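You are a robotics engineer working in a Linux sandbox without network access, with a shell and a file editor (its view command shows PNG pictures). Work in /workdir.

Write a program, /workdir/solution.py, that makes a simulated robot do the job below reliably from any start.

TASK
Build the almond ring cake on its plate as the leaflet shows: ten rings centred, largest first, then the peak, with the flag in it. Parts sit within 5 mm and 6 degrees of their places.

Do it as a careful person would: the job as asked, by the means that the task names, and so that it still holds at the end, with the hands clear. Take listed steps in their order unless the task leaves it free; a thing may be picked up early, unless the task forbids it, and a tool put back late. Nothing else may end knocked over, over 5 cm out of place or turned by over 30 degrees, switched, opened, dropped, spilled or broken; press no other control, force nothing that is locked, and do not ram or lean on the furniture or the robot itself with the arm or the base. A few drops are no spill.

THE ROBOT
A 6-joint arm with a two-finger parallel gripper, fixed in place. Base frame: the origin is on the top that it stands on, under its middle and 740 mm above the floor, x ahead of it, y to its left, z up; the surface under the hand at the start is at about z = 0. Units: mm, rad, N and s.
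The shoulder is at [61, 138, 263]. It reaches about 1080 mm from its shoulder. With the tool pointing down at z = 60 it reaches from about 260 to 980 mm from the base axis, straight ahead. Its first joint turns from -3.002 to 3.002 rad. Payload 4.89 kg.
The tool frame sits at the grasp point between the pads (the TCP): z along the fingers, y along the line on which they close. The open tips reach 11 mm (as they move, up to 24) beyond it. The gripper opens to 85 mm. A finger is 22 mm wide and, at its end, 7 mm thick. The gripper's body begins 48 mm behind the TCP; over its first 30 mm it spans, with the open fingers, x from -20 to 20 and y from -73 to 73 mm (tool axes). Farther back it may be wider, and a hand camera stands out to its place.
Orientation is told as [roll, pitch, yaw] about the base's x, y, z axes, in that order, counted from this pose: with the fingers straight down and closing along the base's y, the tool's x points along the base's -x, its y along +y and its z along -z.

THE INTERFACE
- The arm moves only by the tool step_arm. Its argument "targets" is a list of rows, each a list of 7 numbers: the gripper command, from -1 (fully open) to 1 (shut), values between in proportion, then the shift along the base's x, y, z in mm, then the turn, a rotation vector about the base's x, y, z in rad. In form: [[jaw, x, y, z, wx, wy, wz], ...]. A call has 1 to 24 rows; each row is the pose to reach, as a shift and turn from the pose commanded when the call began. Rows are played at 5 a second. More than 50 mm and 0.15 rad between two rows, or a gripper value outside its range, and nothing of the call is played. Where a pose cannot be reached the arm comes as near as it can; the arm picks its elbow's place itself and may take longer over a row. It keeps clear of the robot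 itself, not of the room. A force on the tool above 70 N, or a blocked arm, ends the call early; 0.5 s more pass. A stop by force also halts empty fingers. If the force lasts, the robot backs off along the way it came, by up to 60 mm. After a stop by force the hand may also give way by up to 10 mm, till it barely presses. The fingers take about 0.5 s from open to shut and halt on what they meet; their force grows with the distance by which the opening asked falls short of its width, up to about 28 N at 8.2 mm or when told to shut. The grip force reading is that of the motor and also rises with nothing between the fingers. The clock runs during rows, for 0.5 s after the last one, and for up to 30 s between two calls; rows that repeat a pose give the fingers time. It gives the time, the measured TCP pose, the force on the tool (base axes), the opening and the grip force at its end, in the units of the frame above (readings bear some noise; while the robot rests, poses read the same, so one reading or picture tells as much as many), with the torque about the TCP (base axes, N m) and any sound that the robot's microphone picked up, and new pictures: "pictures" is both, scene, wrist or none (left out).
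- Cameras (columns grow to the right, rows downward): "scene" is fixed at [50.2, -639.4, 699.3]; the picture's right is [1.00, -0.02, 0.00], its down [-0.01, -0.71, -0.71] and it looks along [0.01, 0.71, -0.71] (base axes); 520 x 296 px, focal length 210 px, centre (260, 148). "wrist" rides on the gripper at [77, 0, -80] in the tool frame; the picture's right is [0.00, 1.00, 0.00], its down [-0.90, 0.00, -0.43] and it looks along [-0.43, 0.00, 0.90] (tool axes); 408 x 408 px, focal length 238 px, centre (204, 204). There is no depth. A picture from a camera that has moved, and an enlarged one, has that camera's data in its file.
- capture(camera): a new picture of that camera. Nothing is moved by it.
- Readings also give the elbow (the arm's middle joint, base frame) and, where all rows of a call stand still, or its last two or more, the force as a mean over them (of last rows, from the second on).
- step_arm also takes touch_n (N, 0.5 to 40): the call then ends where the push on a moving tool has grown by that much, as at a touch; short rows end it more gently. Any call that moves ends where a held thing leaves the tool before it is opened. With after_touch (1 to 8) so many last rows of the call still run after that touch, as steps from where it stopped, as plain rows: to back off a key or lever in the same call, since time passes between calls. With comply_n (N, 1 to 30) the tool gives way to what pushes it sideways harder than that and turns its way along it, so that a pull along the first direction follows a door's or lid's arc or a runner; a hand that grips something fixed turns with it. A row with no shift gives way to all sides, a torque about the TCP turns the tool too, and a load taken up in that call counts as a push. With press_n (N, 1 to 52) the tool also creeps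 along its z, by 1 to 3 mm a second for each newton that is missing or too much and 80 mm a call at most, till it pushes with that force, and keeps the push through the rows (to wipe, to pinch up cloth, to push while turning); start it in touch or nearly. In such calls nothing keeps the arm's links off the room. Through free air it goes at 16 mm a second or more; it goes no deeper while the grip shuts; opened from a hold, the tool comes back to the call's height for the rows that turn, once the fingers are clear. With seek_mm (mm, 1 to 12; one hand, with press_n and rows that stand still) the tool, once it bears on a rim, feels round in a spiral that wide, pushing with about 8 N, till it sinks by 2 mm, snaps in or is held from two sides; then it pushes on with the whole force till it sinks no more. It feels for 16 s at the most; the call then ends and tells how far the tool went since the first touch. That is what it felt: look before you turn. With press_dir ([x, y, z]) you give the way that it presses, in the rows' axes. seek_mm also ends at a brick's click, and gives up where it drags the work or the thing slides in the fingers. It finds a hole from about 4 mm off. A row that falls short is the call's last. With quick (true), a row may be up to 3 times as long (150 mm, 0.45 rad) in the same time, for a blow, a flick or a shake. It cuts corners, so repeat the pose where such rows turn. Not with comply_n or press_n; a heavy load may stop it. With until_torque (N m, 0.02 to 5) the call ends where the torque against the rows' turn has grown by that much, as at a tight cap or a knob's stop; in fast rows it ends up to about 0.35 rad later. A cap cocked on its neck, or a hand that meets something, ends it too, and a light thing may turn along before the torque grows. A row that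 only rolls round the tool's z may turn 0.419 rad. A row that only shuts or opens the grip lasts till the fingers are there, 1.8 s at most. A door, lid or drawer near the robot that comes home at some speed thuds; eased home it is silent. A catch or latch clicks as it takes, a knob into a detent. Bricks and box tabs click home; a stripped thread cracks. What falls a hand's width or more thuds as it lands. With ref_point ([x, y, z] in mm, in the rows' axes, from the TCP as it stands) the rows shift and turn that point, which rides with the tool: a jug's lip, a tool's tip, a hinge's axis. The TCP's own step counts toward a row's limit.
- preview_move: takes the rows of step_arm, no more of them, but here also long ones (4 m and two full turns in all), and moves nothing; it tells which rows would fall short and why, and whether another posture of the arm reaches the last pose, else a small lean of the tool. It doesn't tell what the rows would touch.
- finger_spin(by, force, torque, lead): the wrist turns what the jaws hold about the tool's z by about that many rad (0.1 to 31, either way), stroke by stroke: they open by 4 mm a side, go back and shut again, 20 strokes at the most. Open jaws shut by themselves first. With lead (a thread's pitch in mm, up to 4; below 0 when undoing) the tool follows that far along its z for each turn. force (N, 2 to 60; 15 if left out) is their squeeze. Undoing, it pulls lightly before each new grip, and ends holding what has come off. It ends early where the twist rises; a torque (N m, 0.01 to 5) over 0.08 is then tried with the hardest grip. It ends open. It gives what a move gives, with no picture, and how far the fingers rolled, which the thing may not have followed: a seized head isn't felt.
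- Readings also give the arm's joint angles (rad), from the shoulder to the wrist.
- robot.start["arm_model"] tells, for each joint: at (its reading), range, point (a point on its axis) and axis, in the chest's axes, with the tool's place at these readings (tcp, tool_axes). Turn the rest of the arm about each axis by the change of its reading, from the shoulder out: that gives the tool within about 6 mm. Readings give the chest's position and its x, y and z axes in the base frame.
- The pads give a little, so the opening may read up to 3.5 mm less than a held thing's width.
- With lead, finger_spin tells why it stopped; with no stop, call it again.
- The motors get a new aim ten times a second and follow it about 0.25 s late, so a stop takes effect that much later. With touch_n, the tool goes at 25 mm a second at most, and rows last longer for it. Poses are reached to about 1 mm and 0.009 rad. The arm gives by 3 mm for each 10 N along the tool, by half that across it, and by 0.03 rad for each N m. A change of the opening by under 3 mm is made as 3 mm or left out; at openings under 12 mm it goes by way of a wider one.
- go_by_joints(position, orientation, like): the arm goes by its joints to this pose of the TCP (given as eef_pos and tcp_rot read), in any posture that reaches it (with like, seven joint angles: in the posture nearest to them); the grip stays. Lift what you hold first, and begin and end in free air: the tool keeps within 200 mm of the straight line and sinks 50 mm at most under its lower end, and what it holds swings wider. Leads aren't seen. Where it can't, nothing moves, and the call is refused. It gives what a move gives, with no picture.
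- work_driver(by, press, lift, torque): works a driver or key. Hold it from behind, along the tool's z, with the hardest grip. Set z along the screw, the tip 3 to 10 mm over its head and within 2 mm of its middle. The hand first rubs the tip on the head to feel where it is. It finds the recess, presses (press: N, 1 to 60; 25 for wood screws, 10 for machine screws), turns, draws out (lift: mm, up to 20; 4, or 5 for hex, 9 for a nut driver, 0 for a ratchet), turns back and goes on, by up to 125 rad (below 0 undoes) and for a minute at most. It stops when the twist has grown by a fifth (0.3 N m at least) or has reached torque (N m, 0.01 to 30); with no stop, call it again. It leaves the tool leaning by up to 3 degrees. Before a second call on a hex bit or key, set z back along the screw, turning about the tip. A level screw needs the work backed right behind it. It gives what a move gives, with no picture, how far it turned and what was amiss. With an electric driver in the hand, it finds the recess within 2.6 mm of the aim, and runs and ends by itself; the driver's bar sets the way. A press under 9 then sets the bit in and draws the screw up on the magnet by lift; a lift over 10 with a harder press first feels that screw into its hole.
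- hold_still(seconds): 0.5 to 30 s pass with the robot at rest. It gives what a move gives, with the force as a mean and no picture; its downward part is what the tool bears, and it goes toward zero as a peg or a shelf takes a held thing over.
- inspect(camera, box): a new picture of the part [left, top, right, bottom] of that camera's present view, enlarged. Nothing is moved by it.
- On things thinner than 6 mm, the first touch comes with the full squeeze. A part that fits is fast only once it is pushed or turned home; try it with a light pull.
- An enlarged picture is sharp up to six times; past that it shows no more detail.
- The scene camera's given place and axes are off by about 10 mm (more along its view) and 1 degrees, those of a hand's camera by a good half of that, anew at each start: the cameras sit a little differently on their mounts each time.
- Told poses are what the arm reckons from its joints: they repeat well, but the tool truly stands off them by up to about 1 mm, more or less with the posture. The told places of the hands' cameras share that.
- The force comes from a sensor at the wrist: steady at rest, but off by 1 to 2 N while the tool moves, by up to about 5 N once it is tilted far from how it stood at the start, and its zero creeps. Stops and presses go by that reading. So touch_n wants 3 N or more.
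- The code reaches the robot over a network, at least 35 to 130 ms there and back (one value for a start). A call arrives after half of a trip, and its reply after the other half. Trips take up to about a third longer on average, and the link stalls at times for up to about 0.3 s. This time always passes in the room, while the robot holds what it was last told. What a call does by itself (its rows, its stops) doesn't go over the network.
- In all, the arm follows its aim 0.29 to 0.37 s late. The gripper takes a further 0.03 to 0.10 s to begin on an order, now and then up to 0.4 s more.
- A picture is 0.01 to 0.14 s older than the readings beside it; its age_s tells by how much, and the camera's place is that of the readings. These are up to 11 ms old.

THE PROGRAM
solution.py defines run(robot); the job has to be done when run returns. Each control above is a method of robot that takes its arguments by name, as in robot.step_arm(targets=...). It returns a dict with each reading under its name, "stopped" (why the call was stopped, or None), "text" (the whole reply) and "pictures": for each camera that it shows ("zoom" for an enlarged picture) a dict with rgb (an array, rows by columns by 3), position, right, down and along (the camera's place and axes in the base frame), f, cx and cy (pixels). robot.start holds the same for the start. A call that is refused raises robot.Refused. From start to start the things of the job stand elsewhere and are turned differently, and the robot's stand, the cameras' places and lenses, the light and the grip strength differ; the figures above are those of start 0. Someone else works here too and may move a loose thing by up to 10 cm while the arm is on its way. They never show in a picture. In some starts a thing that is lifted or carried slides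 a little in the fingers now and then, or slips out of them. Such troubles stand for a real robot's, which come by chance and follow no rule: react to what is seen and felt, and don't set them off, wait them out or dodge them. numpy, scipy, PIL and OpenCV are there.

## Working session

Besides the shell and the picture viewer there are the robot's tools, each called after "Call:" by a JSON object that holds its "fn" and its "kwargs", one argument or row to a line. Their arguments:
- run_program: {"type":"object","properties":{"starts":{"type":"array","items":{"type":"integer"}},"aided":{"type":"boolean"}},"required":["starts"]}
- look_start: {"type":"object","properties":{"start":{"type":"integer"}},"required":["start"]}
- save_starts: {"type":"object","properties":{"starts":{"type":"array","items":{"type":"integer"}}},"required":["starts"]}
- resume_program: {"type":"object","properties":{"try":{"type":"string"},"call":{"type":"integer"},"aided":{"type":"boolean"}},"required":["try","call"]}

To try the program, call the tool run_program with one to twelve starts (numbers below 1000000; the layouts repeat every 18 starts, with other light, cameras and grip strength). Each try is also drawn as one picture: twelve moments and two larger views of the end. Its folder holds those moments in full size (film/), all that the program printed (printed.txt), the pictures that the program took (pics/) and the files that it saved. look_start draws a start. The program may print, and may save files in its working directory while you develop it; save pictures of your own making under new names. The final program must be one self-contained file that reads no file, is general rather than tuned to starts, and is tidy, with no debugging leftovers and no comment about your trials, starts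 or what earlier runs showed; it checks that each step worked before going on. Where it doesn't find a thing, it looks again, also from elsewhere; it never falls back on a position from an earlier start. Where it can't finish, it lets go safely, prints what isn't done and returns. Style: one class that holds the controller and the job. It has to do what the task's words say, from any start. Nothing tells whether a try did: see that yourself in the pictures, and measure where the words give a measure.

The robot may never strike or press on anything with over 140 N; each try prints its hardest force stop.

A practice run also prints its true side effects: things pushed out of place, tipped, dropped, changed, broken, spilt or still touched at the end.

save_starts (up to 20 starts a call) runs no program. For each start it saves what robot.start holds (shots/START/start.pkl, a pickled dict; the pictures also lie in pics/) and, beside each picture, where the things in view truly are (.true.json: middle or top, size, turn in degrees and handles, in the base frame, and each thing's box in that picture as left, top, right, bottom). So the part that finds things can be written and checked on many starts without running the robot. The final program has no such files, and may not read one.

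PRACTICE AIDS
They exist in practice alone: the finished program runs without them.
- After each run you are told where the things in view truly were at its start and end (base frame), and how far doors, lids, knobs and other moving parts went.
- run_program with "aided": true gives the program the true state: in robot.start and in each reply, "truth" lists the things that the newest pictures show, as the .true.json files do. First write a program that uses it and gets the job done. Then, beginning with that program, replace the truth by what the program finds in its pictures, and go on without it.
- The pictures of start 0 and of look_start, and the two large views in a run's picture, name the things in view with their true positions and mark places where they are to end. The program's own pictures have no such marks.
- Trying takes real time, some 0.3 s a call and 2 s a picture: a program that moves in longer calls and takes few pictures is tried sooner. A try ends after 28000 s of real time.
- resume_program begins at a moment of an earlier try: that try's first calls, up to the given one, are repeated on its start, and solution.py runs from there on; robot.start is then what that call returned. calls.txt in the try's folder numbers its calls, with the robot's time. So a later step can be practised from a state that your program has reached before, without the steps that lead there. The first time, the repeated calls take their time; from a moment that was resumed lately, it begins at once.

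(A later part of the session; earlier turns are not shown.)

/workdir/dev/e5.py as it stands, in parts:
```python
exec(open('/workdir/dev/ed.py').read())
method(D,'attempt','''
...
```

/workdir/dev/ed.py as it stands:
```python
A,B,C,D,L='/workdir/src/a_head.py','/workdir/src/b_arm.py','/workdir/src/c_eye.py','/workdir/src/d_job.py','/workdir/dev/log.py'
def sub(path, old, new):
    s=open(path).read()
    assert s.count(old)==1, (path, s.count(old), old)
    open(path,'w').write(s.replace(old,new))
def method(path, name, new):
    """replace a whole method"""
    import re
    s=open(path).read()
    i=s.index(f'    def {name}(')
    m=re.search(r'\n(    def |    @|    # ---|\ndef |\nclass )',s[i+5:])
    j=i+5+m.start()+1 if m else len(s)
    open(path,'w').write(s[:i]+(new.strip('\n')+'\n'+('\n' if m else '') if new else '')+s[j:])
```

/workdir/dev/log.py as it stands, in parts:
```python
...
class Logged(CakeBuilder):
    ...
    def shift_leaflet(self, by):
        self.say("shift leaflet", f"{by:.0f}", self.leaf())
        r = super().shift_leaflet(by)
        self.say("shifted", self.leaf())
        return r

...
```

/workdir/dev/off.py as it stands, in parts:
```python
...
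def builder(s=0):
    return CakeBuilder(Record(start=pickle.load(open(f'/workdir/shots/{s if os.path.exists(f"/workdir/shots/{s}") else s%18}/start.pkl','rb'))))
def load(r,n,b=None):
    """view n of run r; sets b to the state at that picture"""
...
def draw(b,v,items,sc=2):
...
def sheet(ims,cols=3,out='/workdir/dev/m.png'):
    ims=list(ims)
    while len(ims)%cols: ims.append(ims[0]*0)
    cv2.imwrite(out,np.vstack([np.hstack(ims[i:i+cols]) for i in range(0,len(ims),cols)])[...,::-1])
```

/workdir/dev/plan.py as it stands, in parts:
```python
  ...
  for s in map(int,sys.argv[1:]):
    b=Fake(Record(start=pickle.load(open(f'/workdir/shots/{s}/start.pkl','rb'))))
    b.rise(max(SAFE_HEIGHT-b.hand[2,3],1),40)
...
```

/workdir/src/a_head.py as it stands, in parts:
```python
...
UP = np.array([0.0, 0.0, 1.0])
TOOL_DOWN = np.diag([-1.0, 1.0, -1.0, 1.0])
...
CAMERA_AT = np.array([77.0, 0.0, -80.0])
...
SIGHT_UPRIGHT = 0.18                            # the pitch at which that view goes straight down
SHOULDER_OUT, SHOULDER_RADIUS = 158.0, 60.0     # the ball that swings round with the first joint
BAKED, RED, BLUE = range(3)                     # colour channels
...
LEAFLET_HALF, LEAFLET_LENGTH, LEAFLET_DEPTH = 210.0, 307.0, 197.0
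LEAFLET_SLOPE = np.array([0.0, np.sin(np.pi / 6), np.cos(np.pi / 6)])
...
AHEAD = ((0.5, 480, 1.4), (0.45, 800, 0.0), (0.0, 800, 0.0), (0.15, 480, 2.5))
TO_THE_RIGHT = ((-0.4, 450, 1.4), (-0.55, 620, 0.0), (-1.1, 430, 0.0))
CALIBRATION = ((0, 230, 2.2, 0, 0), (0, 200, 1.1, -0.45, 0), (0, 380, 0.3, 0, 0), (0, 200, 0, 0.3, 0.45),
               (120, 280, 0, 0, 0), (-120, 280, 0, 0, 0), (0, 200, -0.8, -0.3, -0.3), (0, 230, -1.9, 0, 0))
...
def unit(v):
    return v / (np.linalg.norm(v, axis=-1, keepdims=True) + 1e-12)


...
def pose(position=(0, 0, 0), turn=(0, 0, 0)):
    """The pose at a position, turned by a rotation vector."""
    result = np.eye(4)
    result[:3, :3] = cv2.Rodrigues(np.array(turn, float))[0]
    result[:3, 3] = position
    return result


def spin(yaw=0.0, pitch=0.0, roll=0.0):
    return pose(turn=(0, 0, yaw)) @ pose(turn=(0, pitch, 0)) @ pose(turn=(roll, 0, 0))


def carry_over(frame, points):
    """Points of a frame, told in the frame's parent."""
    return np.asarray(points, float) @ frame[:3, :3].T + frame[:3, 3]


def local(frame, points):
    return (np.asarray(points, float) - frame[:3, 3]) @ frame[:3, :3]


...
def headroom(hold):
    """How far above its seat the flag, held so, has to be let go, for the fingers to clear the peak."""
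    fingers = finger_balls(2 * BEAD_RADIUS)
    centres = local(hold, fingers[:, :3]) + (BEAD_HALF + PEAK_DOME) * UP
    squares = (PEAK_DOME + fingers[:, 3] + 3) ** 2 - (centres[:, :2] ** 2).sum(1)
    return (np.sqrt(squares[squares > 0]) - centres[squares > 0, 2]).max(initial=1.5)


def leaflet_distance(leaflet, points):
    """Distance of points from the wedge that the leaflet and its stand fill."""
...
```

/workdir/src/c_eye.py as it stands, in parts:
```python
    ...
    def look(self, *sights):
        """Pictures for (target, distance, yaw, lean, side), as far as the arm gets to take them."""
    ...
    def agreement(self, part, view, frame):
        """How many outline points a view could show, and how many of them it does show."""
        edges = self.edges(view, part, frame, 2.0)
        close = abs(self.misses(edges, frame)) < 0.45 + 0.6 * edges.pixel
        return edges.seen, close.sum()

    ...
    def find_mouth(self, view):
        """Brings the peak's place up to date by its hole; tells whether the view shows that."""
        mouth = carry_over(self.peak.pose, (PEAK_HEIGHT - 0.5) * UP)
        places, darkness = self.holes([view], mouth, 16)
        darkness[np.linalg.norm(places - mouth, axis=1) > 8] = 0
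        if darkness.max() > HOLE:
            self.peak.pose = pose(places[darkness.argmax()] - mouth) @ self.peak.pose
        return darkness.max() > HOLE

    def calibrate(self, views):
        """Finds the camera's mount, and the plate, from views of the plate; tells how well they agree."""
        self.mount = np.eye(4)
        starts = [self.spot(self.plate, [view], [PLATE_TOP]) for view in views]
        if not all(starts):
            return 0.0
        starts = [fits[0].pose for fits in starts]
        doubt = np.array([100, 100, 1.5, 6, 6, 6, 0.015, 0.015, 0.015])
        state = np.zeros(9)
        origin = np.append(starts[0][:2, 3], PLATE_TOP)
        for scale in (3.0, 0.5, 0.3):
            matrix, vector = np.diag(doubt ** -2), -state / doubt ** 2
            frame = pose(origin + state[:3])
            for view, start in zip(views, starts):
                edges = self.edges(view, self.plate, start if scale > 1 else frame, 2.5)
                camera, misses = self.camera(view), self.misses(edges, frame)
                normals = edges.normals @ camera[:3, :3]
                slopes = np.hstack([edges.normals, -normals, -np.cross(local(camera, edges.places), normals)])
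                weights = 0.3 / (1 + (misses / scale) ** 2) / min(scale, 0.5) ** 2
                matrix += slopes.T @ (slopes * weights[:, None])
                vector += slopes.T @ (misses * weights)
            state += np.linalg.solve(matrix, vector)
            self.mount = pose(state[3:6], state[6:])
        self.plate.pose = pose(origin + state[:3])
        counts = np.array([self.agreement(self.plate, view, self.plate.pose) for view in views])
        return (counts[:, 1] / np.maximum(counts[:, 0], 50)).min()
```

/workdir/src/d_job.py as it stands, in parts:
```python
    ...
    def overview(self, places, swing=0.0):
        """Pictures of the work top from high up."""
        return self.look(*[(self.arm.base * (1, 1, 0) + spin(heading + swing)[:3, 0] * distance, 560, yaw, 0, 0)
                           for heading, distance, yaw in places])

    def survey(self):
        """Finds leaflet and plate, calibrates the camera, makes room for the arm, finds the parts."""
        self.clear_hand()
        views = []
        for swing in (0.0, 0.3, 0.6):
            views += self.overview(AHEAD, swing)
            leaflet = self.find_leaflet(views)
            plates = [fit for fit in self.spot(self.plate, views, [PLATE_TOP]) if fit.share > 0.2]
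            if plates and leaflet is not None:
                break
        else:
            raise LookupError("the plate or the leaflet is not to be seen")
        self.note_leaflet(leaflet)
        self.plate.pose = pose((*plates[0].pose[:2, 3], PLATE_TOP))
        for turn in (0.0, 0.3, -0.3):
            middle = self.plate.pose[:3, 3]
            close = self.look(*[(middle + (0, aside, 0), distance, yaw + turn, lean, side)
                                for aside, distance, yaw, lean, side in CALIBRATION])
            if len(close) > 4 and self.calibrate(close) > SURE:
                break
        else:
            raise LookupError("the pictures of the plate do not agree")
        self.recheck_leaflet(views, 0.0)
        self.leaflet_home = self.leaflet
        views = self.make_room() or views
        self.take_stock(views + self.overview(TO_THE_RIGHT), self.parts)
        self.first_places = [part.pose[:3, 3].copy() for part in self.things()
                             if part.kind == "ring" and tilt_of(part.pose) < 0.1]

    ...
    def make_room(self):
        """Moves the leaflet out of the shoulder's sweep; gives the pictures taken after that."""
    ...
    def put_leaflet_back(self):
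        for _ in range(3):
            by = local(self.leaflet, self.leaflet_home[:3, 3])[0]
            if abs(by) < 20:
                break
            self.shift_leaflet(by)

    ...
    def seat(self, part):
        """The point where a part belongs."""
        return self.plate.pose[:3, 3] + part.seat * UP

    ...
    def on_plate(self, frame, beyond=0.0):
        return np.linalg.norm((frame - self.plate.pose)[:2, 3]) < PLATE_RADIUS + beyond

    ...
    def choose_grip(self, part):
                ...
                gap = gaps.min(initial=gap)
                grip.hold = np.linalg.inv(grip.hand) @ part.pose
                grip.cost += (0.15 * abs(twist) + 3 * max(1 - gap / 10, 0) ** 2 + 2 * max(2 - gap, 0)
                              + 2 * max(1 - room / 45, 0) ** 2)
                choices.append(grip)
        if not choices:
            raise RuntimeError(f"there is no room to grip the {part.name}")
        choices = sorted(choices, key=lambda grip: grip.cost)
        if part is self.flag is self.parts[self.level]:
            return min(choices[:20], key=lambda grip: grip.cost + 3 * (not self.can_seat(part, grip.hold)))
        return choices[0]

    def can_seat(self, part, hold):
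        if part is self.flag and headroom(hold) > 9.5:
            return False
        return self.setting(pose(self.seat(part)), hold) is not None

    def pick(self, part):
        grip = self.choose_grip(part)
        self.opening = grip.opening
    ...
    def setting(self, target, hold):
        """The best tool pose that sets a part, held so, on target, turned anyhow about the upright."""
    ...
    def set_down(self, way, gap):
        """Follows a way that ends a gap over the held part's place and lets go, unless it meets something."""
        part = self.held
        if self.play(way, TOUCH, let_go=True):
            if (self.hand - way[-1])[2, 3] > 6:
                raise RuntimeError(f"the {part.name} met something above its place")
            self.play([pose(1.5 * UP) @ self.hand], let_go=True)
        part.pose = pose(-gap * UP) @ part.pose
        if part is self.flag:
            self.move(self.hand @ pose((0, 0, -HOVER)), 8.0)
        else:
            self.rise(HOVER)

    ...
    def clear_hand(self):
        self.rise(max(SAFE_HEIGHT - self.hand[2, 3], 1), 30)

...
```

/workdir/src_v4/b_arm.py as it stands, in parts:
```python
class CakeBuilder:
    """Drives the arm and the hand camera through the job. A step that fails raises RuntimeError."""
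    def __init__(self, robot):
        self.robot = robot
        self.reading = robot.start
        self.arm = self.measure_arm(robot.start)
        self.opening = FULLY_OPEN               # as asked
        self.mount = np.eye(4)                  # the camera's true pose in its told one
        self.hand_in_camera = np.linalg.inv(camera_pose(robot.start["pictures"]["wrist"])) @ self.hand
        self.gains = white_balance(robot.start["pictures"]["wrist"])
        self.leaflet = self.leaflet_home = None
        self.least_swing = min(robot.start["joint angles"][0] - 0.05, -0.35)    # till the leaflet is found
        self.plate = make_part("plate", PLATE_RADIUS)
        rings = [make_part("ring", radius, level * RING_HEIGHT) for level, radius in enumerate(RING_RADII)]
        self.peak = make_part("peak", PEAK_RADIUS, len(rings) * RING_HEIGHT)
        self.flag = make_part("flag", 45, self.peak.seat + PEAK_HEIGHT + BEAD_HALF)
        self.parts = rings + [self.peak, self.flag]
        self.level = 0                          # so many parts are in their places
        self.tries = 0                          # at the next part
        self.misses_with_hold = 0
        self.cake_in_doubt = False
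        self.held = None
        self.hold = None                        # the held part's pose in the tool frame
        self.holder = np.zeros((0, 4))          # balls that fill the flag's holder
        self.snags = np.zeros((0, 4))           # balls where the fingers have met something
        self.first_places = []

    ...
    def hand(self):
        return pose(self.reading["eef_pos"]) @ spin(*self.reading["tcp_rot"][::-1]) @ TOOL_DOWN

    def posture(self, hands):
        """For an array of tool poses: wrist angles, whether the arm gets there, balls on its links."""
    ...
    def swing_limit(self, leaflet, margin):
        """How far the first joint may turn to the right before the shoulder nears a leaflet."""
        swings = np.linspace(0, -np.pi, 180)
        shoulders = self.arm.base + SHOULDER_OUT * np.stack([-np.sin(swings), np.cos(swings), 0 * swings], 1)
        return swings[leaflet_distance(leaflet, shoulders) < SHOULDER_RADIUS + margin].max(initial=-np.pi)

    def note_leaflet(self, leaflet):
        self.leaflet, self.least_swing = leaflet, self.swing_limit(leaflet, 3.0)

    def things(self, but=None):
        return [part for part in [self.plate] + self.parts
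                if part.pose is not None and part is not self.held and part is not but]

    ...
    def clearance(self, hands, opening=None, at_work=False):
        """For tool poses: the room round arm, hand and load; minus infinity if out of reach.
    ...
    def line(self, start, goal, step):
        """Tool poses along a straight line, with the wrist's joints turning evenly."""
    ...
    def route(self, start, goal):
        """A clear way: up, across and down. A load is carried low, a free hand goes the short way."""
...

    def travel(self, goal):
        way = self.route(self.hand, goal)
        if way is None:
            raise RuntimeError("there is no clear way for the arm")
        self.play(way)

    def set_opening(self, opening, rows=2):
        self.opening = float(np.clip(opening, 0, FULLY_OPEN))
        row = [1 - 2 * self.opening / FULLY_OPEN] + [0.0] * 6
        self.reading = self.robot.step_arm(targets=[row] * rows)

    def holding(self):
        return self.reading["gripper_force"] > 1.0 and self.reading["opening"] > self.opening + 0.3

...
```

View /workdir/dev/m.png

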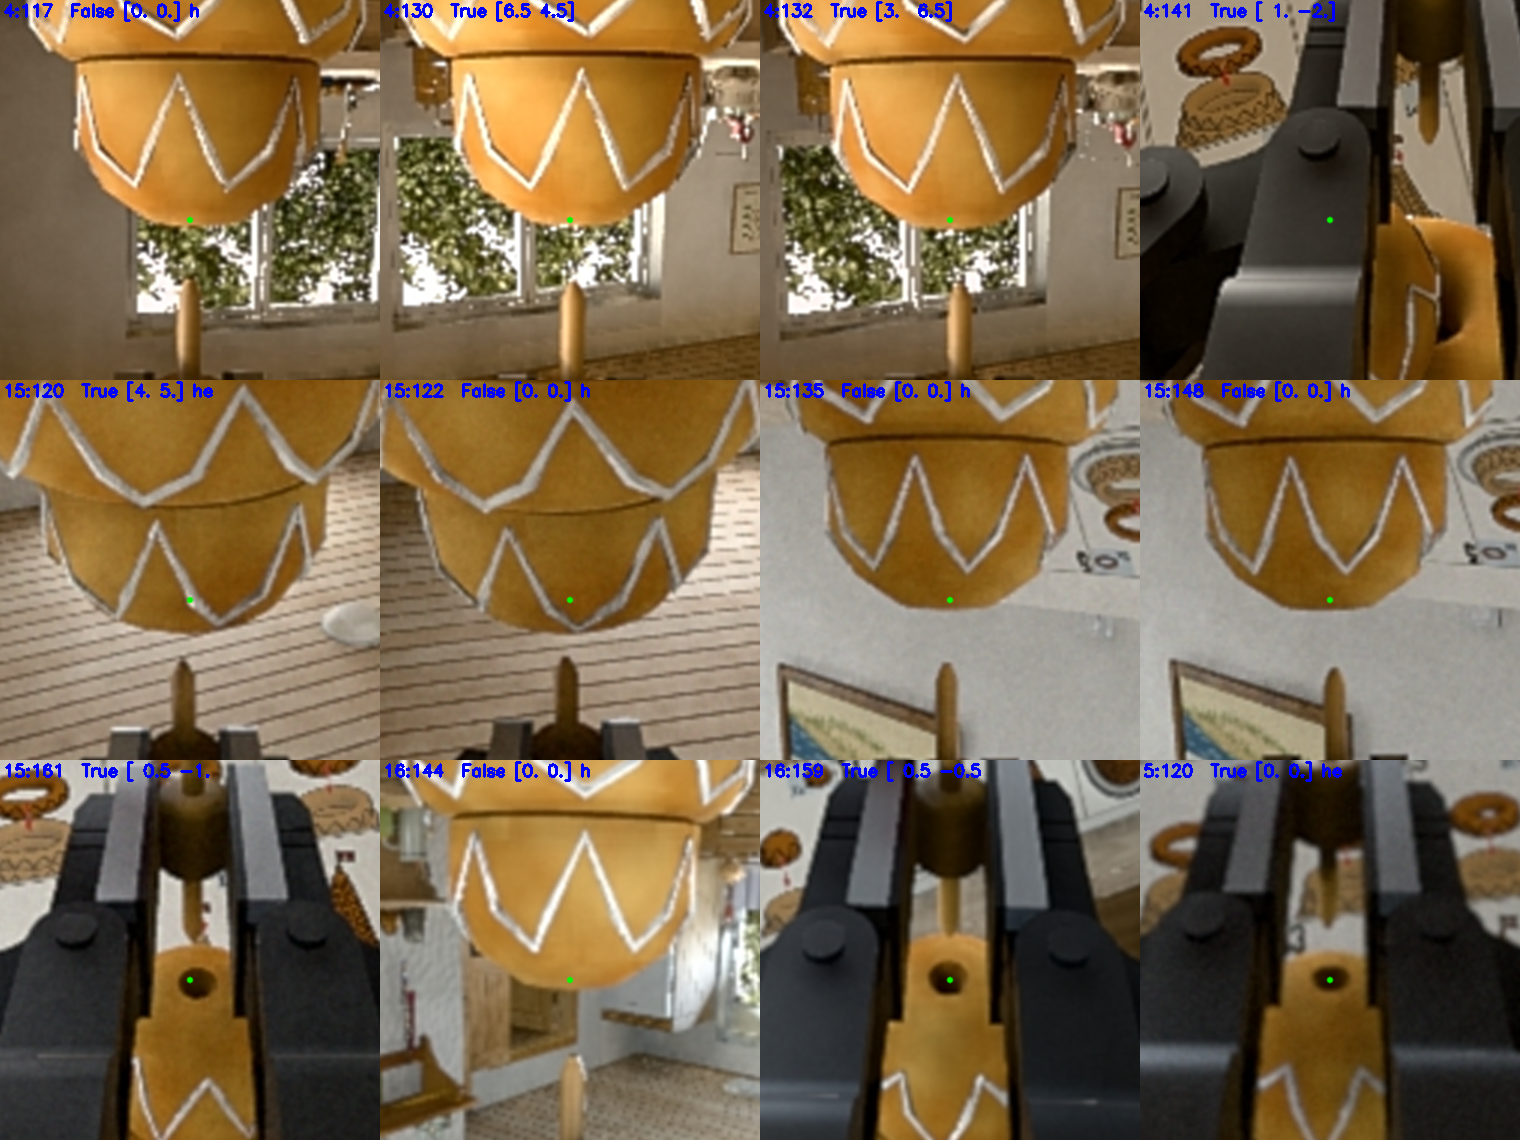

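```bash
cd /workdir; cat > dev/t1.py <<'E'
exec(open('/workdir/dev/off.py').read())
for r,N in (('034_start7',32),('034_start17',12)):
    print(r)
    for n in range(1,N+1):
        b,v=load(r,n)
        L=[t for t in v.truth or [] if 'leaflet' in t['name']]
        est=None if b.leaflet is None else (carry_over(b.leaflet,[0,96.5,133])[:2],round(np.degrees(np.arctan2(b.leaflet[1,0],b.leaflet[0,0]))))
        if n<17 or n%4==0: print(n,f"j1 {b.reading['joint angles'][0]:.2f} least {b.least_swing:.2f}",est,L and (L[0]['centre'],L[0]['yaw'],L[0]['tilt']),None if b.plate.pose is None else b.plate.pose[:3,3])
b,v=load('034_start7',13)
ims=[]
for n in range(1,13):
    v=load('034_start7',n,b)[1]; ims.append(draw(b,v,[],1))
sheet(ims,4)
E
python dev/t1.py
```

```text
034_start7
1 j1 0.44 least -0.35 None ([360.0, 174.0, 133.0], 44.0, 0) None
2 j1 0.25 least -0.35 None [] None
3 j1 -0.20 least -0.35 None [] None
4 j1 -0.03 least -0.35 None ([360.0, 174.0, 133.0], 44.0, 0) None
5 j1 0.74 least -0.35 None ([360.0, 174.0, 133.0], 44.0, 0) None
6 j1 0.56 least -0.35 None [] None
7 j1 0.10 least -0.35 None [] None
8 j1 0.27 least -0.35 None ([360.0, 174.0, 133.0], 44.0, 0) None
9 j1 -0.10 least -0.61 (array([356.8, 166.2]), 45) ([360.0, 174.0, 133.0], 44.0, 0) [556.5   9.4  30. ]
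10 j1 -0.37 least -0.61 (array([356.8, 166.2]), 45) ([360.0, 174.0, 133.0], 44.0, 0) [556.5   9.4  30. ]
11 j1 -0.15 least -0.61 (array([356.8, 166.2]), 45) ([360.0, 174.0, 133.0], 44.0, 0) [556.5   9.4  30. ]
12 j1 -0.27 least -0.61 (array([356.8, 166.2]), 45) ([360.0, 174.0, 133.0], 44.0, 0) [556.5   9.4  30. ]
13 j1 0.04 least -0.61 (array([356.8, 166.2]), 45) ([360.0, 174.0, 133.0], 44.0, 0) [556.5   9.4  30. ]
14 j1 -0.44 least -0.61 (array([356.8, 166.2]), 45) ([361.0, 170.0, 133.0], 45.0, 0) [556.5   9.4  30. ]
15 j1 -0.09 least -0.61 (array([356.8, 166.2]), 45) ([361.0, 170.0, 133.0], 45.0, 0) [556.5   9.4  30. ]
16 j1 -0.48 least -0.61 (array([356.8, 166.2]), 45) ([362.0, 169.0, 133.0], 45.0, 0) [556.5   9.4  30. ]
20 j1 -0.29 least -0.61 (array([356.8, 166.2]), 45) ([362.0, 169.0, 133.0], 45.0, 0) [558.1  10.4  29.9]
24 j1 -0.45 least -0.61 (array([356.8, 166.2]), 45) ([362.0, 169.0, 133.0], 45.0, 0) [558.1  10.4  29.9]
28 j1 -0.19 least -0.61 (array([356.8, 166.2]), 45) ([362.0, 169.0, 133.0], 45.0, 0) [558.1  10.4  29.9]
32 j1 -0.48 least -0.61 (array([356.8, 166.2]), 45) ([362.0, 169.0, 133.0], 45.0, 0) [558.1  10.4  29.9]
034_start17
1 j1 0.44 least -0.35 None ([377.0, 195.0, 133.0], 41.0, 0) None
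2 j1 0.26 least -0.35 None [] None
3 j1 -0.20 least -0.35 None [] None
4 j1 -0.03 least -0.35 None ([377.0, 195.0, 133.0], 41.0, 0) None
5 j1 -0.10 least -0.49 (array([384. , 192.9]), 40) ([377.0, 195.0, 133.0], 41.0, 0) [574.8   4.4  30. ]
6 j1 -0.37 least -0.49 (array([384. , 192.9]), 40) ([378.0, 194.0, 133.0], 42.0, 0) [574.8   4.4  30. ]
7 j1 -0.16 least -0.49 (array([384. , 192.9]), 40) ([378.0, 194.0, 133.0], 42.0, 0) [574.8   4.4  30. ]
8 j1 -0.11 least -0.49 (array([384. , 192.9]), 40) ([378.0, 194.0, 133.0], 42.0, 0) [574.8   4.4  30. ]
9 j1 0.02 least -0.49 (array([384. , 192.9]), 40) ([378.0, 194.0, 133.0], 42.0, 0) [574.8   4.4  30. ]
10 j1 -0.39 least -0.49 (array([384. , 192.9]), 40) ([380.0, 192.0, 133.0], 42.0, 0) [574.8   4.4  30. ]
11 j1 -0.09 least -0.49 (array([384. , 192.9]), 40) ([380.0, 192.0, 133.0], 42.0, 0) [574.8   4.4  30. ]
12 j1 -0.40 least -0.49 (array([384. , 192.9]), 40) ([380.0, 192.0, 133.0], 42.0, 0) [574.8   4.4  30. ]
```

View /workdir/dev/m.png

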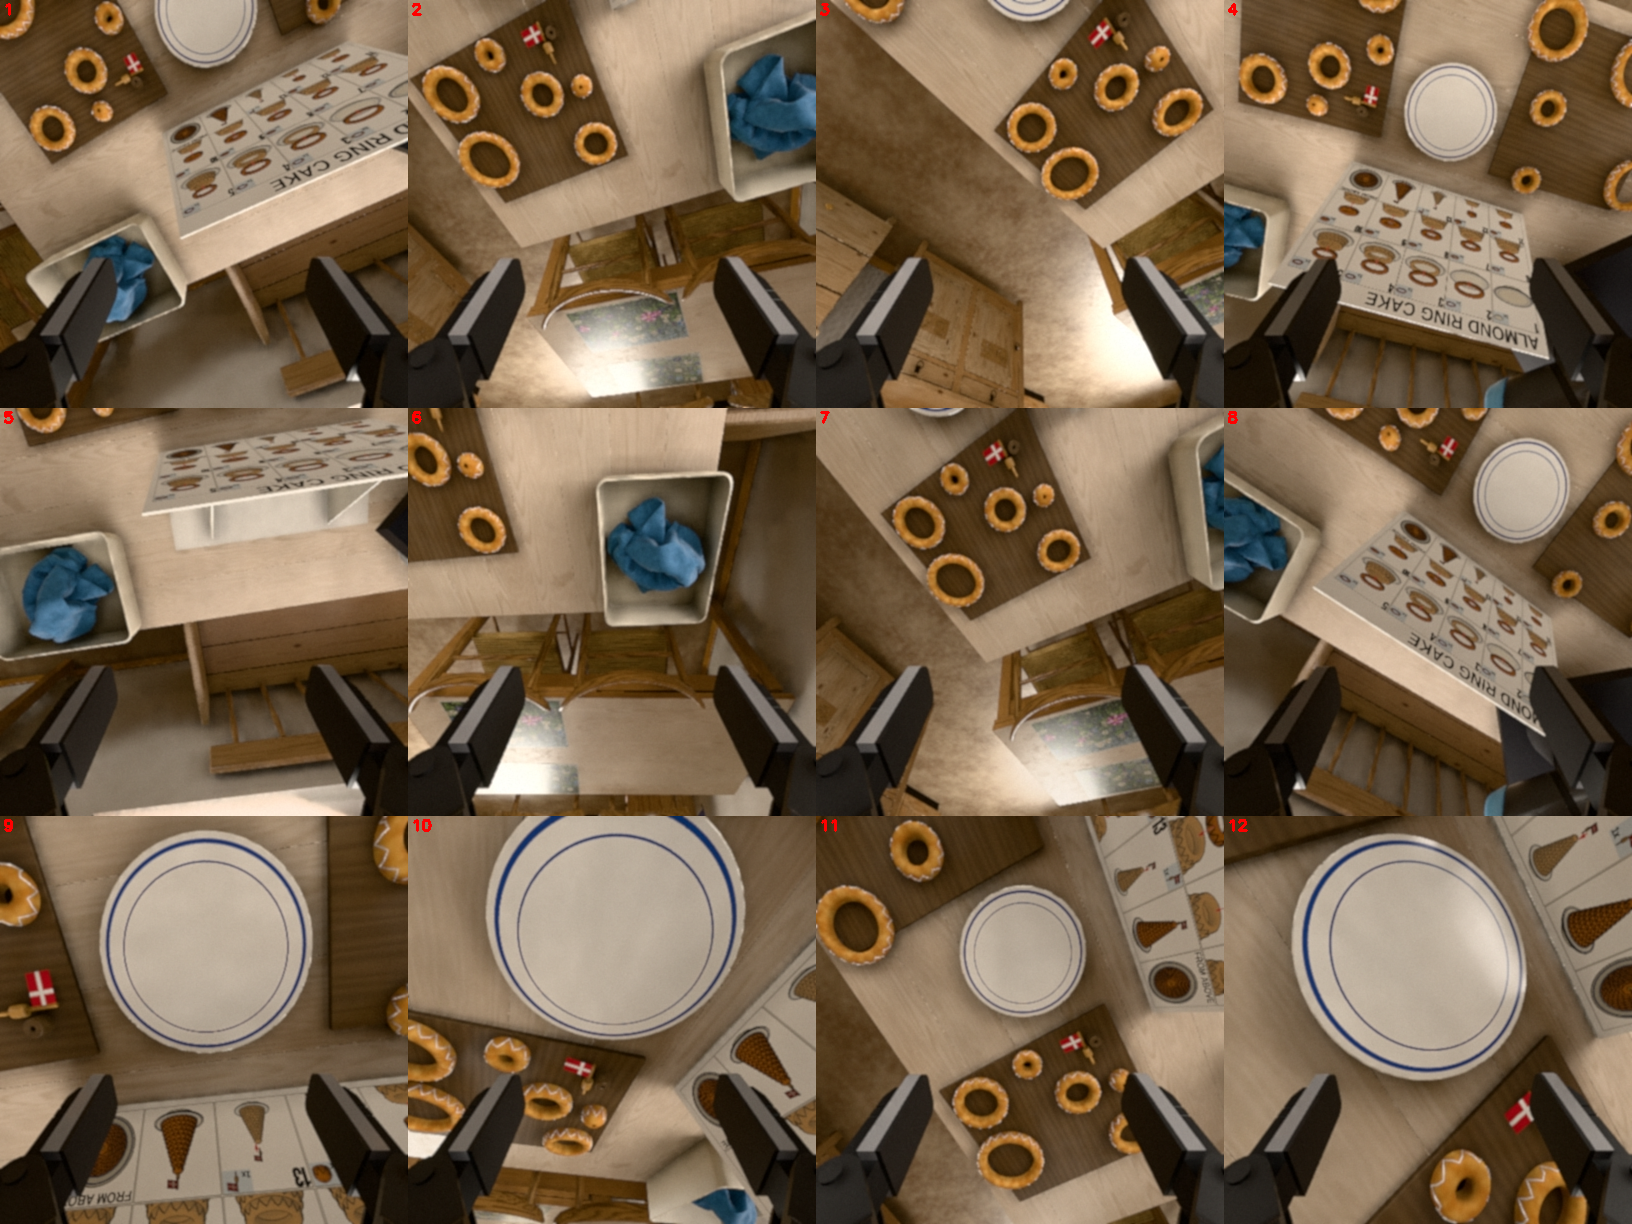

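```bash
cd /workdir; cat > dev/t1.py <<'E'
exec(open('/workdir/dev/off.py').read())
def true_leaflet(t):
    F=spin(np.radians(t['yaw'])); F[:3,3]=np.array(t['centre'])-F[:3,:3]@[0,96.5,133]; return F
for r,N in (('034_start7',(9,10,12,13,14,16,20)),('034_start17',(5,6,10,12))):
    for n in N:
        b,v=load(r,n)
        L=[t for t in v.truth or [] if 'leaflet' in t['name']][0]; F=true_leaflet(L)
        P=b.posture(b.hand[None]); d=leaflet_distance(F,P.centres[0])-P.radii
        j=b.reading['joint angles']
        sh=b.arm.base + SHOULDER_OUT*np.array([-np.sin(j[0]),np.cos(j[0]),0])
        corner=carry_over(F,LEAFLET_LENGTH*LEAFLET_SLOPE+(-LEAFLET_HALF,0,0))
        rel=spin(-j[0])[:3,:3]@(corner-b.arm.base)
        print(r,n,np.round(j[:2],2).tolist(),L['centre'],L['yaw'],f"links {d.min():.0f} #{d.argmin()} shoulder {leaflet_distance(F,sh)-SHOULDER_RADIUS:.0f} limit {b.swing_limit(F,0):.2f} corner in arm frame",rel)
print(b.arm)
b,v=load('034_start7',9)
for first in (9,17,25):
    vs=[load('034_start7',n,b)[1] for n in range(first,first+8)]
    print(b.calibrate(vs),b.mount[:3,3],[f"{m}/{s}" for s,m in (b.agreement(b.plate,v,b.plate.pose) for v in vs)])
for r in ('034_start4','034_start5','034_start6','034_start8','034_start9','034_start15','034_start16','034_start17','034_start31'):
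    b,v=load(r,5); 
    vs=[load(r,n,b)[1] for n in range(5,13)]
    print(r,f"{b.calibrate(vs):.2f}",b.mount[:3,3],[f"{m}/{s}" for s,m in (b.agreement(b.plate,v,b.plate.pose) for v in vs)])
E
python dev/t1.py
```

```text
034_start7 9 [-0.1, 0.14] [360.0, 174.0, 133.0] 44.0 links 64 #0 shoulder 67 limit -0.60 corner in arm frame [102.3  79.4   2.9]
034_start7 10 [-0.37, 0.22] [360.0, 174.0, 133.0] 44.0 links 30 #1 shoulder 31 limit -0.60 corner in arm frame [ 76.8 104.3   2.9]
034_start7 12 [-0.26, 0.8] [360.0, 174.0, 133.0] 44.0 links 20 #3 shoulder 45 limit -0.60 corner in arm frame [87.5 95.5  2.9]
034_start7 13 [0.04, 0.38] [360.0, 174.0, 133.0] 44.0 links 75 #2 shoulder 83 limit -0.60 corner in arm frame [111.9  65.1   2.9]
034_start7 14 [-0.44, 0.37] [361.0, 170.0, 133.0] 45.0 links 24 #1 shoulder 28 limit -0.63 corner in arm frame [ 75.4 103.7   2.9]
034_start7 16 [-0.48, 0.17] [362.0, 169.0, 133.0] 45.0 links 25 #0 shoulder 23 limit -0.63 corner in arm frame [ 72.6 106.2   2.9]
034_start7 20 [-0.29, 0.79] [362.0, 169.0, 133.0] 45.0 links 23 #3 shoulder 50 limit -0.63 corner in arm frame [90.9 91.   2.9]
034_start17 5 [-0.1, 0.18] [377.0, 195.0, 133.0] 41.0 links 59 #1 shoulder 57 limit -0.49 corner in arm frame [110.  112.    2.9]
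034_start17 6 [-0.37, 0.26] [378.0, 194.0, 133.0] 42.0 links 25 #1 shoulder 23 limit -0.53 corner in arm frame [ 80.9 133.8   2.9]
034_start17 10 [-0.39, 0.27] [380.0, 192.0, 133.0] 42.0 links 25 #1 shoulder 22 limit -0.54 corner in arm frame [ 80.4 134.5   2.9]
034_start17 12 [-0.4, 0.09] [380.0, 192.0, 133.0] 42.0 links 26 #0 shoulder 21 limit -0.54 corner in arm frame [ 79.  135.3   2.9]
namespace(base=array([ 60.2,   0.1, 263. ]), upper=np.float64(425.04113031206094), fore=np.float64(392.00368298318267), upper_offset=np.float64(137.9501), fore_offset=np.float64(7.001260000000001), offset=np.float64(133.96712000000002), wrist=np.float64(99.97536000000004), hand=np.float64(242.12210000000002), limits=array([[-3. ,  3. ],
       [-1.7,  2. ],
       [ 0. ,  2.9],
       [-1.2,  4.8],
       [-3. ,  3. ],
       [-3.1,  3.1]]))
0.4666666666666667 [-2.4 -0.4  9.9] ['180/180', '154/155', '84/180', '180/180', '180/180', '180/180', '155/155', '180/180']
0.4888888888888889 [-2.4 -0.2 10. ] ['180/180', '154/154', '88/180', '180/180', '136/136', '180/180', '155/155', '180/180']
0.4444444444444444 [-2.2 -0.1 10. ] ['180/180', '152/153', '80/180', '180/180', '180/180', '180/180', '156/156', '180/180']
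034_start4 0.91 [-2.2 -0.7 -1.5] ['180/180', '173/173', '164/180', '180/180', '180/180', '180/180', '180/180', '180/180']
034_start5 0.99 [ 2.6  1.6 -3.2] ['180/180', '172/172', '180/180', '180/180', '180/180', '180/180', '156/157', '180/180']
034_start6 1.00 [  2.9  -3.2 -16. ] ['180/180', '180/180', '180/180', '180/180', '180/180', '180/180', '180/180', '180/180']
034_start8 1.00 [-0.3 -0.6 -2.7] ['180/180', '180/180', '180/180', '180/180', '180/180', '180/180', '180/180', '180/180']
034_start9 1.00 [ 3.8  0.7 -9.1] ['180/180', '168/168', '180/180', '180/180', '180/180', '180/180', '180/180', '180/180']
034_start15 1.00 [ 1.3  4.1 -3.4] ['180/180', '155/155', '180/180', '180/180', '180/180', '180/180', '163/163', '180/180']
034_start16 1.00 [ 1.6 -3.3  0.9] ['180/180', '180/180', '180/180', '180/180', '180/180', '180/180', '164/164', '180/180']
034_start17 1.00 [ -0.2   3.7 -16. ] ['180/180', '169/169', '180/180', '180/180', '180/180', '180/180', '180/180', '180/180']
034_start31 1.00 [2.  2.  4.5] ['180/180', '157/157', '180/180', '180/180', '180/180', '180/180', '156/156', '180/180']
```

```bash
cd /workdir; grep -h "shift" runs/034_start*/log.txt | sed 's/\[[0-9]*s p[0-9]* c[0-9]*\] //; s/limit [-0-9.]* //' | paste - - - - | sed 's/shift leaflet/S/g; s/shifted/>/g; s/, 133.0//g; s/133. //g; s/\.0//g' | cut -c1-230
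cat > dev/t1.py <<'E'
exec(open('/workdir/dev/off.py').read())
def true_leaflet(t):
    F=spin(np.radians(t['yaw'])); F[:3,3]=np.array(t['centre'])-F[:3,:3]@[0,96.5,133]; return F
for s in range(18):
    b=builder(s); T=[]
    for f in glob.glob(f'/workdir/shots/{s}/**/*.true.json',recursive=True):
        j=json.load(open(f)); T+= j if isinstance(j,list) else j.get('things',[])
    L=[t for t in T if 'leaflet' in t['name']]
    if not L: print(s,'none'); continue
    F=true_leaflet(L[0]); corner=carry_over(F,LEAFLET_LENGTH*LEAFLET_SLOPE+(-LEAFLET_HALF,0,0))-b.arm.base
    sw=np.linspace(0,-2,200); d=leaflet_distance(F,b.arm.base+138*np.stack([-np.sin(sw),np.cos(sw),0*sw],1))
    print(s,L[0]['size'],f"r {np.hypot(*corner[:2]):.0f} old limit {b.swing_limit(F,0):.2f} new {sw[d<81].max(initial=-9):.2f} start j1 {b.reading['joint angles'][0]:.2f}")
E
python dev/t1.py
```

```text
S 93 [373.8 169.1 ] 42.5 true [366, 166] 42 0	> [442.4 232.2 ] 42.5 true [435, 228] 42 0	S -93 [442.4 232.2 ] 42.5 true [435, 228] 42 0	> [374.  169.3 ] 42.5 true [366, 164] 43 0
S 57 [402.9 191.2 ] 47.5 true [401, 195] 47 0	> [441.  233.3 ] 47.5 true [439, 236] 48 0	S -57 [441.  233.3 ] 47.5 limit -3.14	> [402.8 191.5 ] 47.5 true [400, 194] 47 0
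S 66 [384.  192.9 ] 40 true [380, 192] 42 0	  File "solution.py", line 1625, in shift_leaflet	    r = super().shift_leaflet(by)	  File "solution.py", line 992, in shift_leaflet
S 132 [341.4 156.7 ] 52.5 true [337, 158] 51 0	> [421.6 261.4 ] 52.5 true [418, 262] 52 0	S -132 [421.6 261.4 ] 52.5 limit -3.14	> [341.3 156.8 ] 52.5 true [339, 157] 52 0
S 102 [365.1 174.  ] 50 true [361, 177] 50 0	> [431.2 251.9 ] 50 true [428, 254] 50 0	S -102 [431.2 251.9 ] 50 limit -3.14	> [365.4 173.8 ] 50 true [364, 175] 50 0
S 54 [391.  206.9 ] 40 true [392, 206] 42 0	> [431.7 241.9 ] 40 true [430, 242] 40 0	S -54 [431.7 241.9 ] 40 true [430, 242] 40 0	> [390.7 207.5 ] 40 true [393, 208] 40 0
S 93 [377.8 166.2 ] 45 true [376, 169] 45 0	> [442.5 233.  ] 45 true [440, 233] 45 0	S -93 [442.5 233.  ] 45 limit -3.14	> [376.3 167.3 ] 45 true [373, 168] 45 0
S 9 [426.8 236.2 ] 45 true [421, 236] 44 0	> [432.9 243.1 ] 45 true [427, 243] 45 0	S 36 [411.4 212.7 ] 52.5 true [411, 218] 53 0	> [433.  241.4 ] 52.5 true [433, 247] 53 0
S -36 [433.  241.4 ] 52.5 true [433, 247] 53 0	> [410.9 213.8 ] 52.5 true [411, 219] 52 0		
0 [420.0, 193.0, 265.0] r 216 old limit -0.72 new -0.66 start j1 -0.01
1 [420.0, 193.0, 265.0] r 203 old limit -0.84 new -0.76 start j1 -0.01
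2 [420.0, 193.0, 265.0] r 190 old limit -0.67 new -0.57 start j1 0.48
3 [420.0, 193.0, 265.0] r 164 old limit -0.72 new -0.58 start j1 0.16
4 [420.0, 193.0, 265.0] r 133 old limit -0.70 new -0.53 start j1 0.24
5 [420.0, 193.0, 265.0] r 173 old limit -0.51 new -0.38 start j1 -0.09
6 [420.0, 193.0, 265.0] r 141 old limit -0.70 new -0.53 start j1 0.17
7 [420.0, 193.0, 265.0] r 129 old limit -0.60 new -0.39 start j1 0.50
8 [420.0, 193.0, 265.0] r 215 old limit -0.82 new -0.76 start j1 -0.53
9 [420.0, 193.0, 265.0] r 198 old limit -0.88 new -0.79 start j1 -0.40
10 [420.0, 193.0, 265.0] r 133 old limit -0.67 new -0.47 start j1 0.15
11 [420.0, 193.0, 265.0] r 149 old limit -0.65 new -0.48 start j1 -0.32
12 [420.0, 193.0, 265.0] r 192 old limit -0.75 new -0.66 start j1 0.11
13 [420.0, 193.0, 265.0] r 105 old limit -0.67 new -0.51 start j1 0.63
14 [420.0, 193.0, 265.0] r 140 old limit -0.72 new -0.55 start j1 0.04
15 [420.0, 193.0, 265.0] r 130 old limit -0.60 new -0.39 start j1 0.01
16 [420.0, 193.0, 265.0] r 175 old limit -0.75 new -0.62 start j1 -0.56
17 [420.0, 193.0, 265.0] r 157 old limit -0.49 new -0.33 start j1 0.62
```

```bash
cd /workdir; cat > dev/t1.py <<'E'
exec(open('/workdir/dev/off.py').read())
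b,v=load('034_start17',12)
edge = b.leaflet @ pose(LEAFLET_LENGTH * LEAFLET_SLOPE) @ spin(0, 0, -np.pi / 6)
by=66
way, back = pose(by * b.leaflet[:3, 0]), pose((0, 0, -70))
grips = np.array([edge @ spin(0, lean) @ spin(turn) @ TOOL_DOWN for lean in (0, 0.2, -0.2, 0.4, -0.4, 0.6, -0.6) for turn in (0, np.pi)])
print(b.clearance(grips@back,60),b.clearance(way@grips@back,60),b.posture(grips).able*1,b.posture(way@grips).able*1,sep='\n')
print(b.posture(grips@back).angles[:6]*57.3, (grips@back)[0][:3,3])
grips = grips[np.min([b.clearance(hands @ back, 60) for hands in (grips, way @ grips)], 0) > 15]
grips = grips[b.posture(grips).able & b.posture(way @ grips).able]
grip = grips[abs(b.posture(grips[:2]).angles[:, 3]).argmin()]
goal=grip@back
print(b.hand[:3,3],b.posture(b.hand[None]).angles*57.3,goal[:3,3],b.posture(goal[None]).angles*57.3,b.clearance([b.hand,goal]))
for f,s in ((0,0),(180,20),(250,80),(330,125)):
    c=[b.hand,pose(f*UP)@b.hand,pose(s*UP)@goal,goal]; w=[]
    for a,d in zip(c[:-1],c[1:]):
        if not np.allclose(a,d): w+=b.line(a,d,30)
    print(f,s,b.clearance(w).round())
E
python dev/t1.py
```

```text
[60.6 -inf 58.3 -inf -inf -inf 54.4 54.4 -inf -inf 49.1 49.1 -inf -inf]
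[60.6 -inf 58.3 -inf 58.3 -inf 54.4 54.4 -inf -inf 49.1 49.1 -inf -inf]
[1 0 1 0 1 0 1 0 0 0 1 1 0 0]
[1 0 1 0 1 0 1 0 1 1 1 1 1 1]
[[  42.9    1.6  -30.    -3.3]
 [  42.9    1.6  -30.   176.7]
 [  42.    14.3  -28.9   -8.8]
 [  42.    14.3  -28.9  171.2]
 [  42.8  -11.6  -30.     3.3]
 [  42.8  -11.6  -30.  -176.7]] [324.8 263.4 326.5]
[517.5 -15.9 167.4] [[ -23.    -7.2    7.1 -137.1]] [324.8 263.4 326.5] [[ 42.9   1.6 -30.   -3.3]] [23.6 74.1]
0 0 [27. 30. 33. 36. 40. 43. 47. 51. 55. 59. 63. 67. 71. 68. 57. 48. 40. 35. 33. 34. 37. 41. 43. 34. 24. 15.  6.  2.  9. 18. 30. 41. 53. 64. 74.]
180 20 [ 24.  24.  24.  24.  24.  24.  27.  30.  33.  36.  40.  43.  47.  51.  55.  59.  63.  67.  71.  75.  80.  84.  89.  93.  98. 102. 106.  95.  84. -inf -inf -inf -inf -inf -inf
 -inf -inf -inf  70.  77.  84.  74.]
250 80 [ 24.  24.  24.  24.  24.  24.  24.  24.  24.  27.  30.  33.  36.  40.  43.  47.  51.  55.  59.  63.  67.  71.  75.  80.  84.  89.  93.  98. 102. 107. 111. 116. -inf -inf -inf
 -inf -inf -inf -inf -inf -inf -inf -inf -inf 107.  88.  74.]
330 125 [ 24.  24.  24.  24.  24.  24.  24.  24.  24.  24.  24.  27.  30.  33.  36.  40.  43.  47.  51.  55.  59.  63.  67.  71.  75.  80.  84.  89.  93.  98. 102. 107. 111. 116. -inf
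 -inf -inf -inf -inf -inf -inf -inf -inf -inf -inf -inf -inf -inf 104.  87.  74.]
```

```bash
cd /workdir; cat > dev/e1.py <<'E'
exec(open('/workdir/dev/ed.py').read())
sub(A,'SHOULDER_OUT, SHOULDER_RADIUS = 158.0, 60.0 ','SHOULDER_OUT, SHOULDER_RADIUS = 138.0, 81.0 ')
method(B,'note_leaflet','''
    def note_leaflet(self, leaflet):
        """Notes the leaflet's place, and keeps the shoulder well off it if it stands in its sweep."""
        in_sweep = self.swing_limit(leaflet, 3.0) > -np.pi
        self.leaflet, self.least_swing = leaflet, self.swing_limit(leaflet, 12.0) if in_sweep else -np.pi
''')
method(B,'travel','''
    def travel(self, goal):
        """Goes to a pose by a clear way; if need be, by way of a place above it and farther out."""
        way, outward = self.route(self.hand, goal), unit((goal[:3, 3] - self.arm.base) * (1, 1, 0))
        for out, up in itertools.product((120, 240, -120), (60, 160)):
            if way is None:
                stop = pose(out * outward + up * UP) @ goal
                legs = self.route(self.hand, stop), self.route(stop, goal)
                way = legs[0] + legs[1] if all(legs) and self.clearance([stop])[0] > 20 else None
        if way is None:
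            raise RuntimeError("there is no clear way for the arm")
        self.play(way)
''')
sub(B,'''min(robot.start["joint angles"][0] - 0.05, -0.35)''','''min(robot.start["joint angles"][0] - 0.05, -0.25)''')
sub(C,'''        return (counts[:, 1] / np.maximum(counts[:, 0], 50)).min()''','''        return np.sort(counts[:, 1] / np.maximum(counts[:, 0], 50))[1]       # one view may be too faint''')
sub(D,'''        if part is self.flag is self.parts[self.level]:
            return min(choices[:20], key=lambda grip: grip.cost + 3 * (not self.can_seat(part, grip.hold)))
        return choices[0]
''','''        direct = (grip for grip in choices if grip.cost < choices[0].cost + 4 and self.can_seat(part, grip.hold))
        return next(direct, choices[0]) if part is self.flag is self.parts[self.level] else choices[0]
''')
method(D,'can_seat','''
    def can_seat(self, part, hold):
        """Whether a part, held so, can be set in its place; the flag with the camera above the peak."""
        if part is self.flag and (headroom(hold) > 9.5 or local(hold, CAMERA_AT)[2] < 0):
            return False
        return self.setting(pose(self.seat(part)), hold) is not None
''')
sub(D,'''            if (self.hand - way[-1])[2, 3] > 6:
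''','''            if (self.hand - way[-1])[2, 3] > 6:
                self.cake_in_doubt |= self.on_plate(self.hand @ self.hold)
''')
sub(C,'''        darkness[np.linalg.norm(places - mouth, axis=1) > 8] = 0
''','''        darkness[np.linalg.norm(places - mouth, axis=1) > 5] = 0
''')
E
python dev/e1.py
cat > dev/t1.py <<'E'
exec(open('/workdir/dev/off.py').read())
def true_leaflet(t):
    F=spin(np.radians(t['yaw'])); F[:3,3]=np.array(t['centre'])-F[:3,:3]@[0,96.5,133]; return F
class Stop(Exception): pass
class Sim(CakeBuilder):
    H=None
    @property
    def hand(self): return self.H if self.H is not None else CakeBuilder.hand.fget(self)
    def play(self,hands,touch=None,let_go=False):
        self.H=hands[-1]; self.swings+=list(self.posture(np.array(hands)).angles[:,0]); return False
    def snap(self): return 1
    def set_opening(self,o,r=2): self.opening=o
    def recheck_leaflet(self,*a): pass
rng=np.random.default_rng(0)
for s in range(18):
    T=[]
    for f in glob.glob(f'/workdir/shots/{s}/**/*.true.json',recursive=True):
        j=json.load(open(f)); T+= j if isinstance(j,list) else j.get('things',[])
    L=[t for t in T if 'leaflet' in t['name']][0]; P=[t for t in T if 'plate' in t['name']][0]
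    out=[]
    for k in range(4):
        b=Sim(Record(start=pickle.load(open(f'/workdir/shots/{s}/start.pkl','rb')))); b.swings=[]
        b.clear_hand(); n0=len(b.overview(AHEAD))
        b.note_leaflet(pose((*rng.uniform(-9,9,2),0))@true_leaflet(L)@spin(rng.uniform(-.03,.03))); b.plate.pose=pose((*P['centre'][:2],30)); lim=b.least_swing
        middle=b.plate.pose[:3,3]
        close=b.look(*[(middle + (0, aside, 0), distance, yaw, lean, side) for aside, distance, yaw, lean, side in CALIBRATION])
        try:
            b.leaflet_home=b.leaflet; b.make_room(); n=len(b.overview(TO_THE_RIGHT)); b.clear_hand(); b.put_leaflet_back(); r='ok'
        except Exception as e: r=str(e); n=0
        out.append(f"{n0},{len(close)},{n} {lim:.2f} {r}")
    print(s,' | '.join(out))
E
time python dev/t1.py
```

```text
0 4,8,3 -0.53 ok | 4,8,3 -0.40 ok | 4,8,3 -0.53 ok | 4,8,3 -3.14 ok
1 4,8,3 -0.74 ok | 4,8,3 -0.60 ok | 4,8,3 -0.60 ok | 4,8,3 -0.60 ok
2 4,8,3 -0.51 ok | 4,8,3 -0.54 ok | 4,8,3 -0.49 ok | 4,8,3 -0.51 ok
3 4,8,3 -0.51 ok | 4,8,3 -0.46 ok | 4,8,3 -0.51 ok | 4,8,3 -0.56 ok
4 4,8,3 -0.40 ok | 4,8,3 -0.35 ok | 4,8,3 -0.46 ok | 4,8,3 -0.46 ok
5 4,8,3 -0.28 ok | 4,8,3 -0.32 ok | 4,6,3 -0.25 ok | 4,8,3 -0.26 ok
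6 4,6,3 -0.39 ok | 4,8,3 -0.47 ok | 4,8,3 -0.51 ok | 4,8,3 -0.46 ok
7 4,8,3 -0.28 ok | 4,8,3 -0.40 ok | 4,6,3 -0.26 ok | 4,8,3 -0.33 ok
8 4,8,3 -0.56 ok | 4,8,3 -0.68 ok | 4,8,3 -3.14 ok | 4,8,3 -0.61 ok
9 4,8,3 -0.63 ok | 4,8,3 -0.60 ok | 4,8,3 -0.75 ok | 4,8,3 -0.60 ok
10 4,8,3 -0.42 ok | 4,8,3 -0.39 ok | 4,8,3 -0.42 ok | 4,8,3 -0.35 ok
11 4,8,3 -0.42 ok | 4,8,3 -0.37 ok | 4,8,3 -0.46 ok | 4,8,3 -0.35 ok
12 4,8,3 -0.53 ok | 4,8,3 -0.63 ok | 4,8,3 -0.49 ok | 4,8,3 -0.60 ok
13 4,8,3 -0.53 ok | 4,8,3 -0.39 ok | 4,8,3 -0.40 ok | 4,8,3 -0.46 ok
14 4,8,3 -0.49 ok | 4,8,3 -0.51 ok | 4,8,3 -0.49 ok | 4,8,3 -0.49 ok
15 4,8,3 -0.33 ok | 4,8,3 -0.28 ok | 4,8,3 -0.26 ok | 4,8,3 -0.35 ok
16 4,8,3 -0.60 ok | 4,8,3 -0.60 ok | 4,8,3 -0.58 ok | 4,8,3 -0.47 ok
17 4,6,3 -0.28 ok | 4,5,3 -0.21 ok | 4,5,3 -0.19 ok | 4,8,3 -0.30 ok
real	0m41.696s
user	0m41.510s
sys	0m0.110s
```

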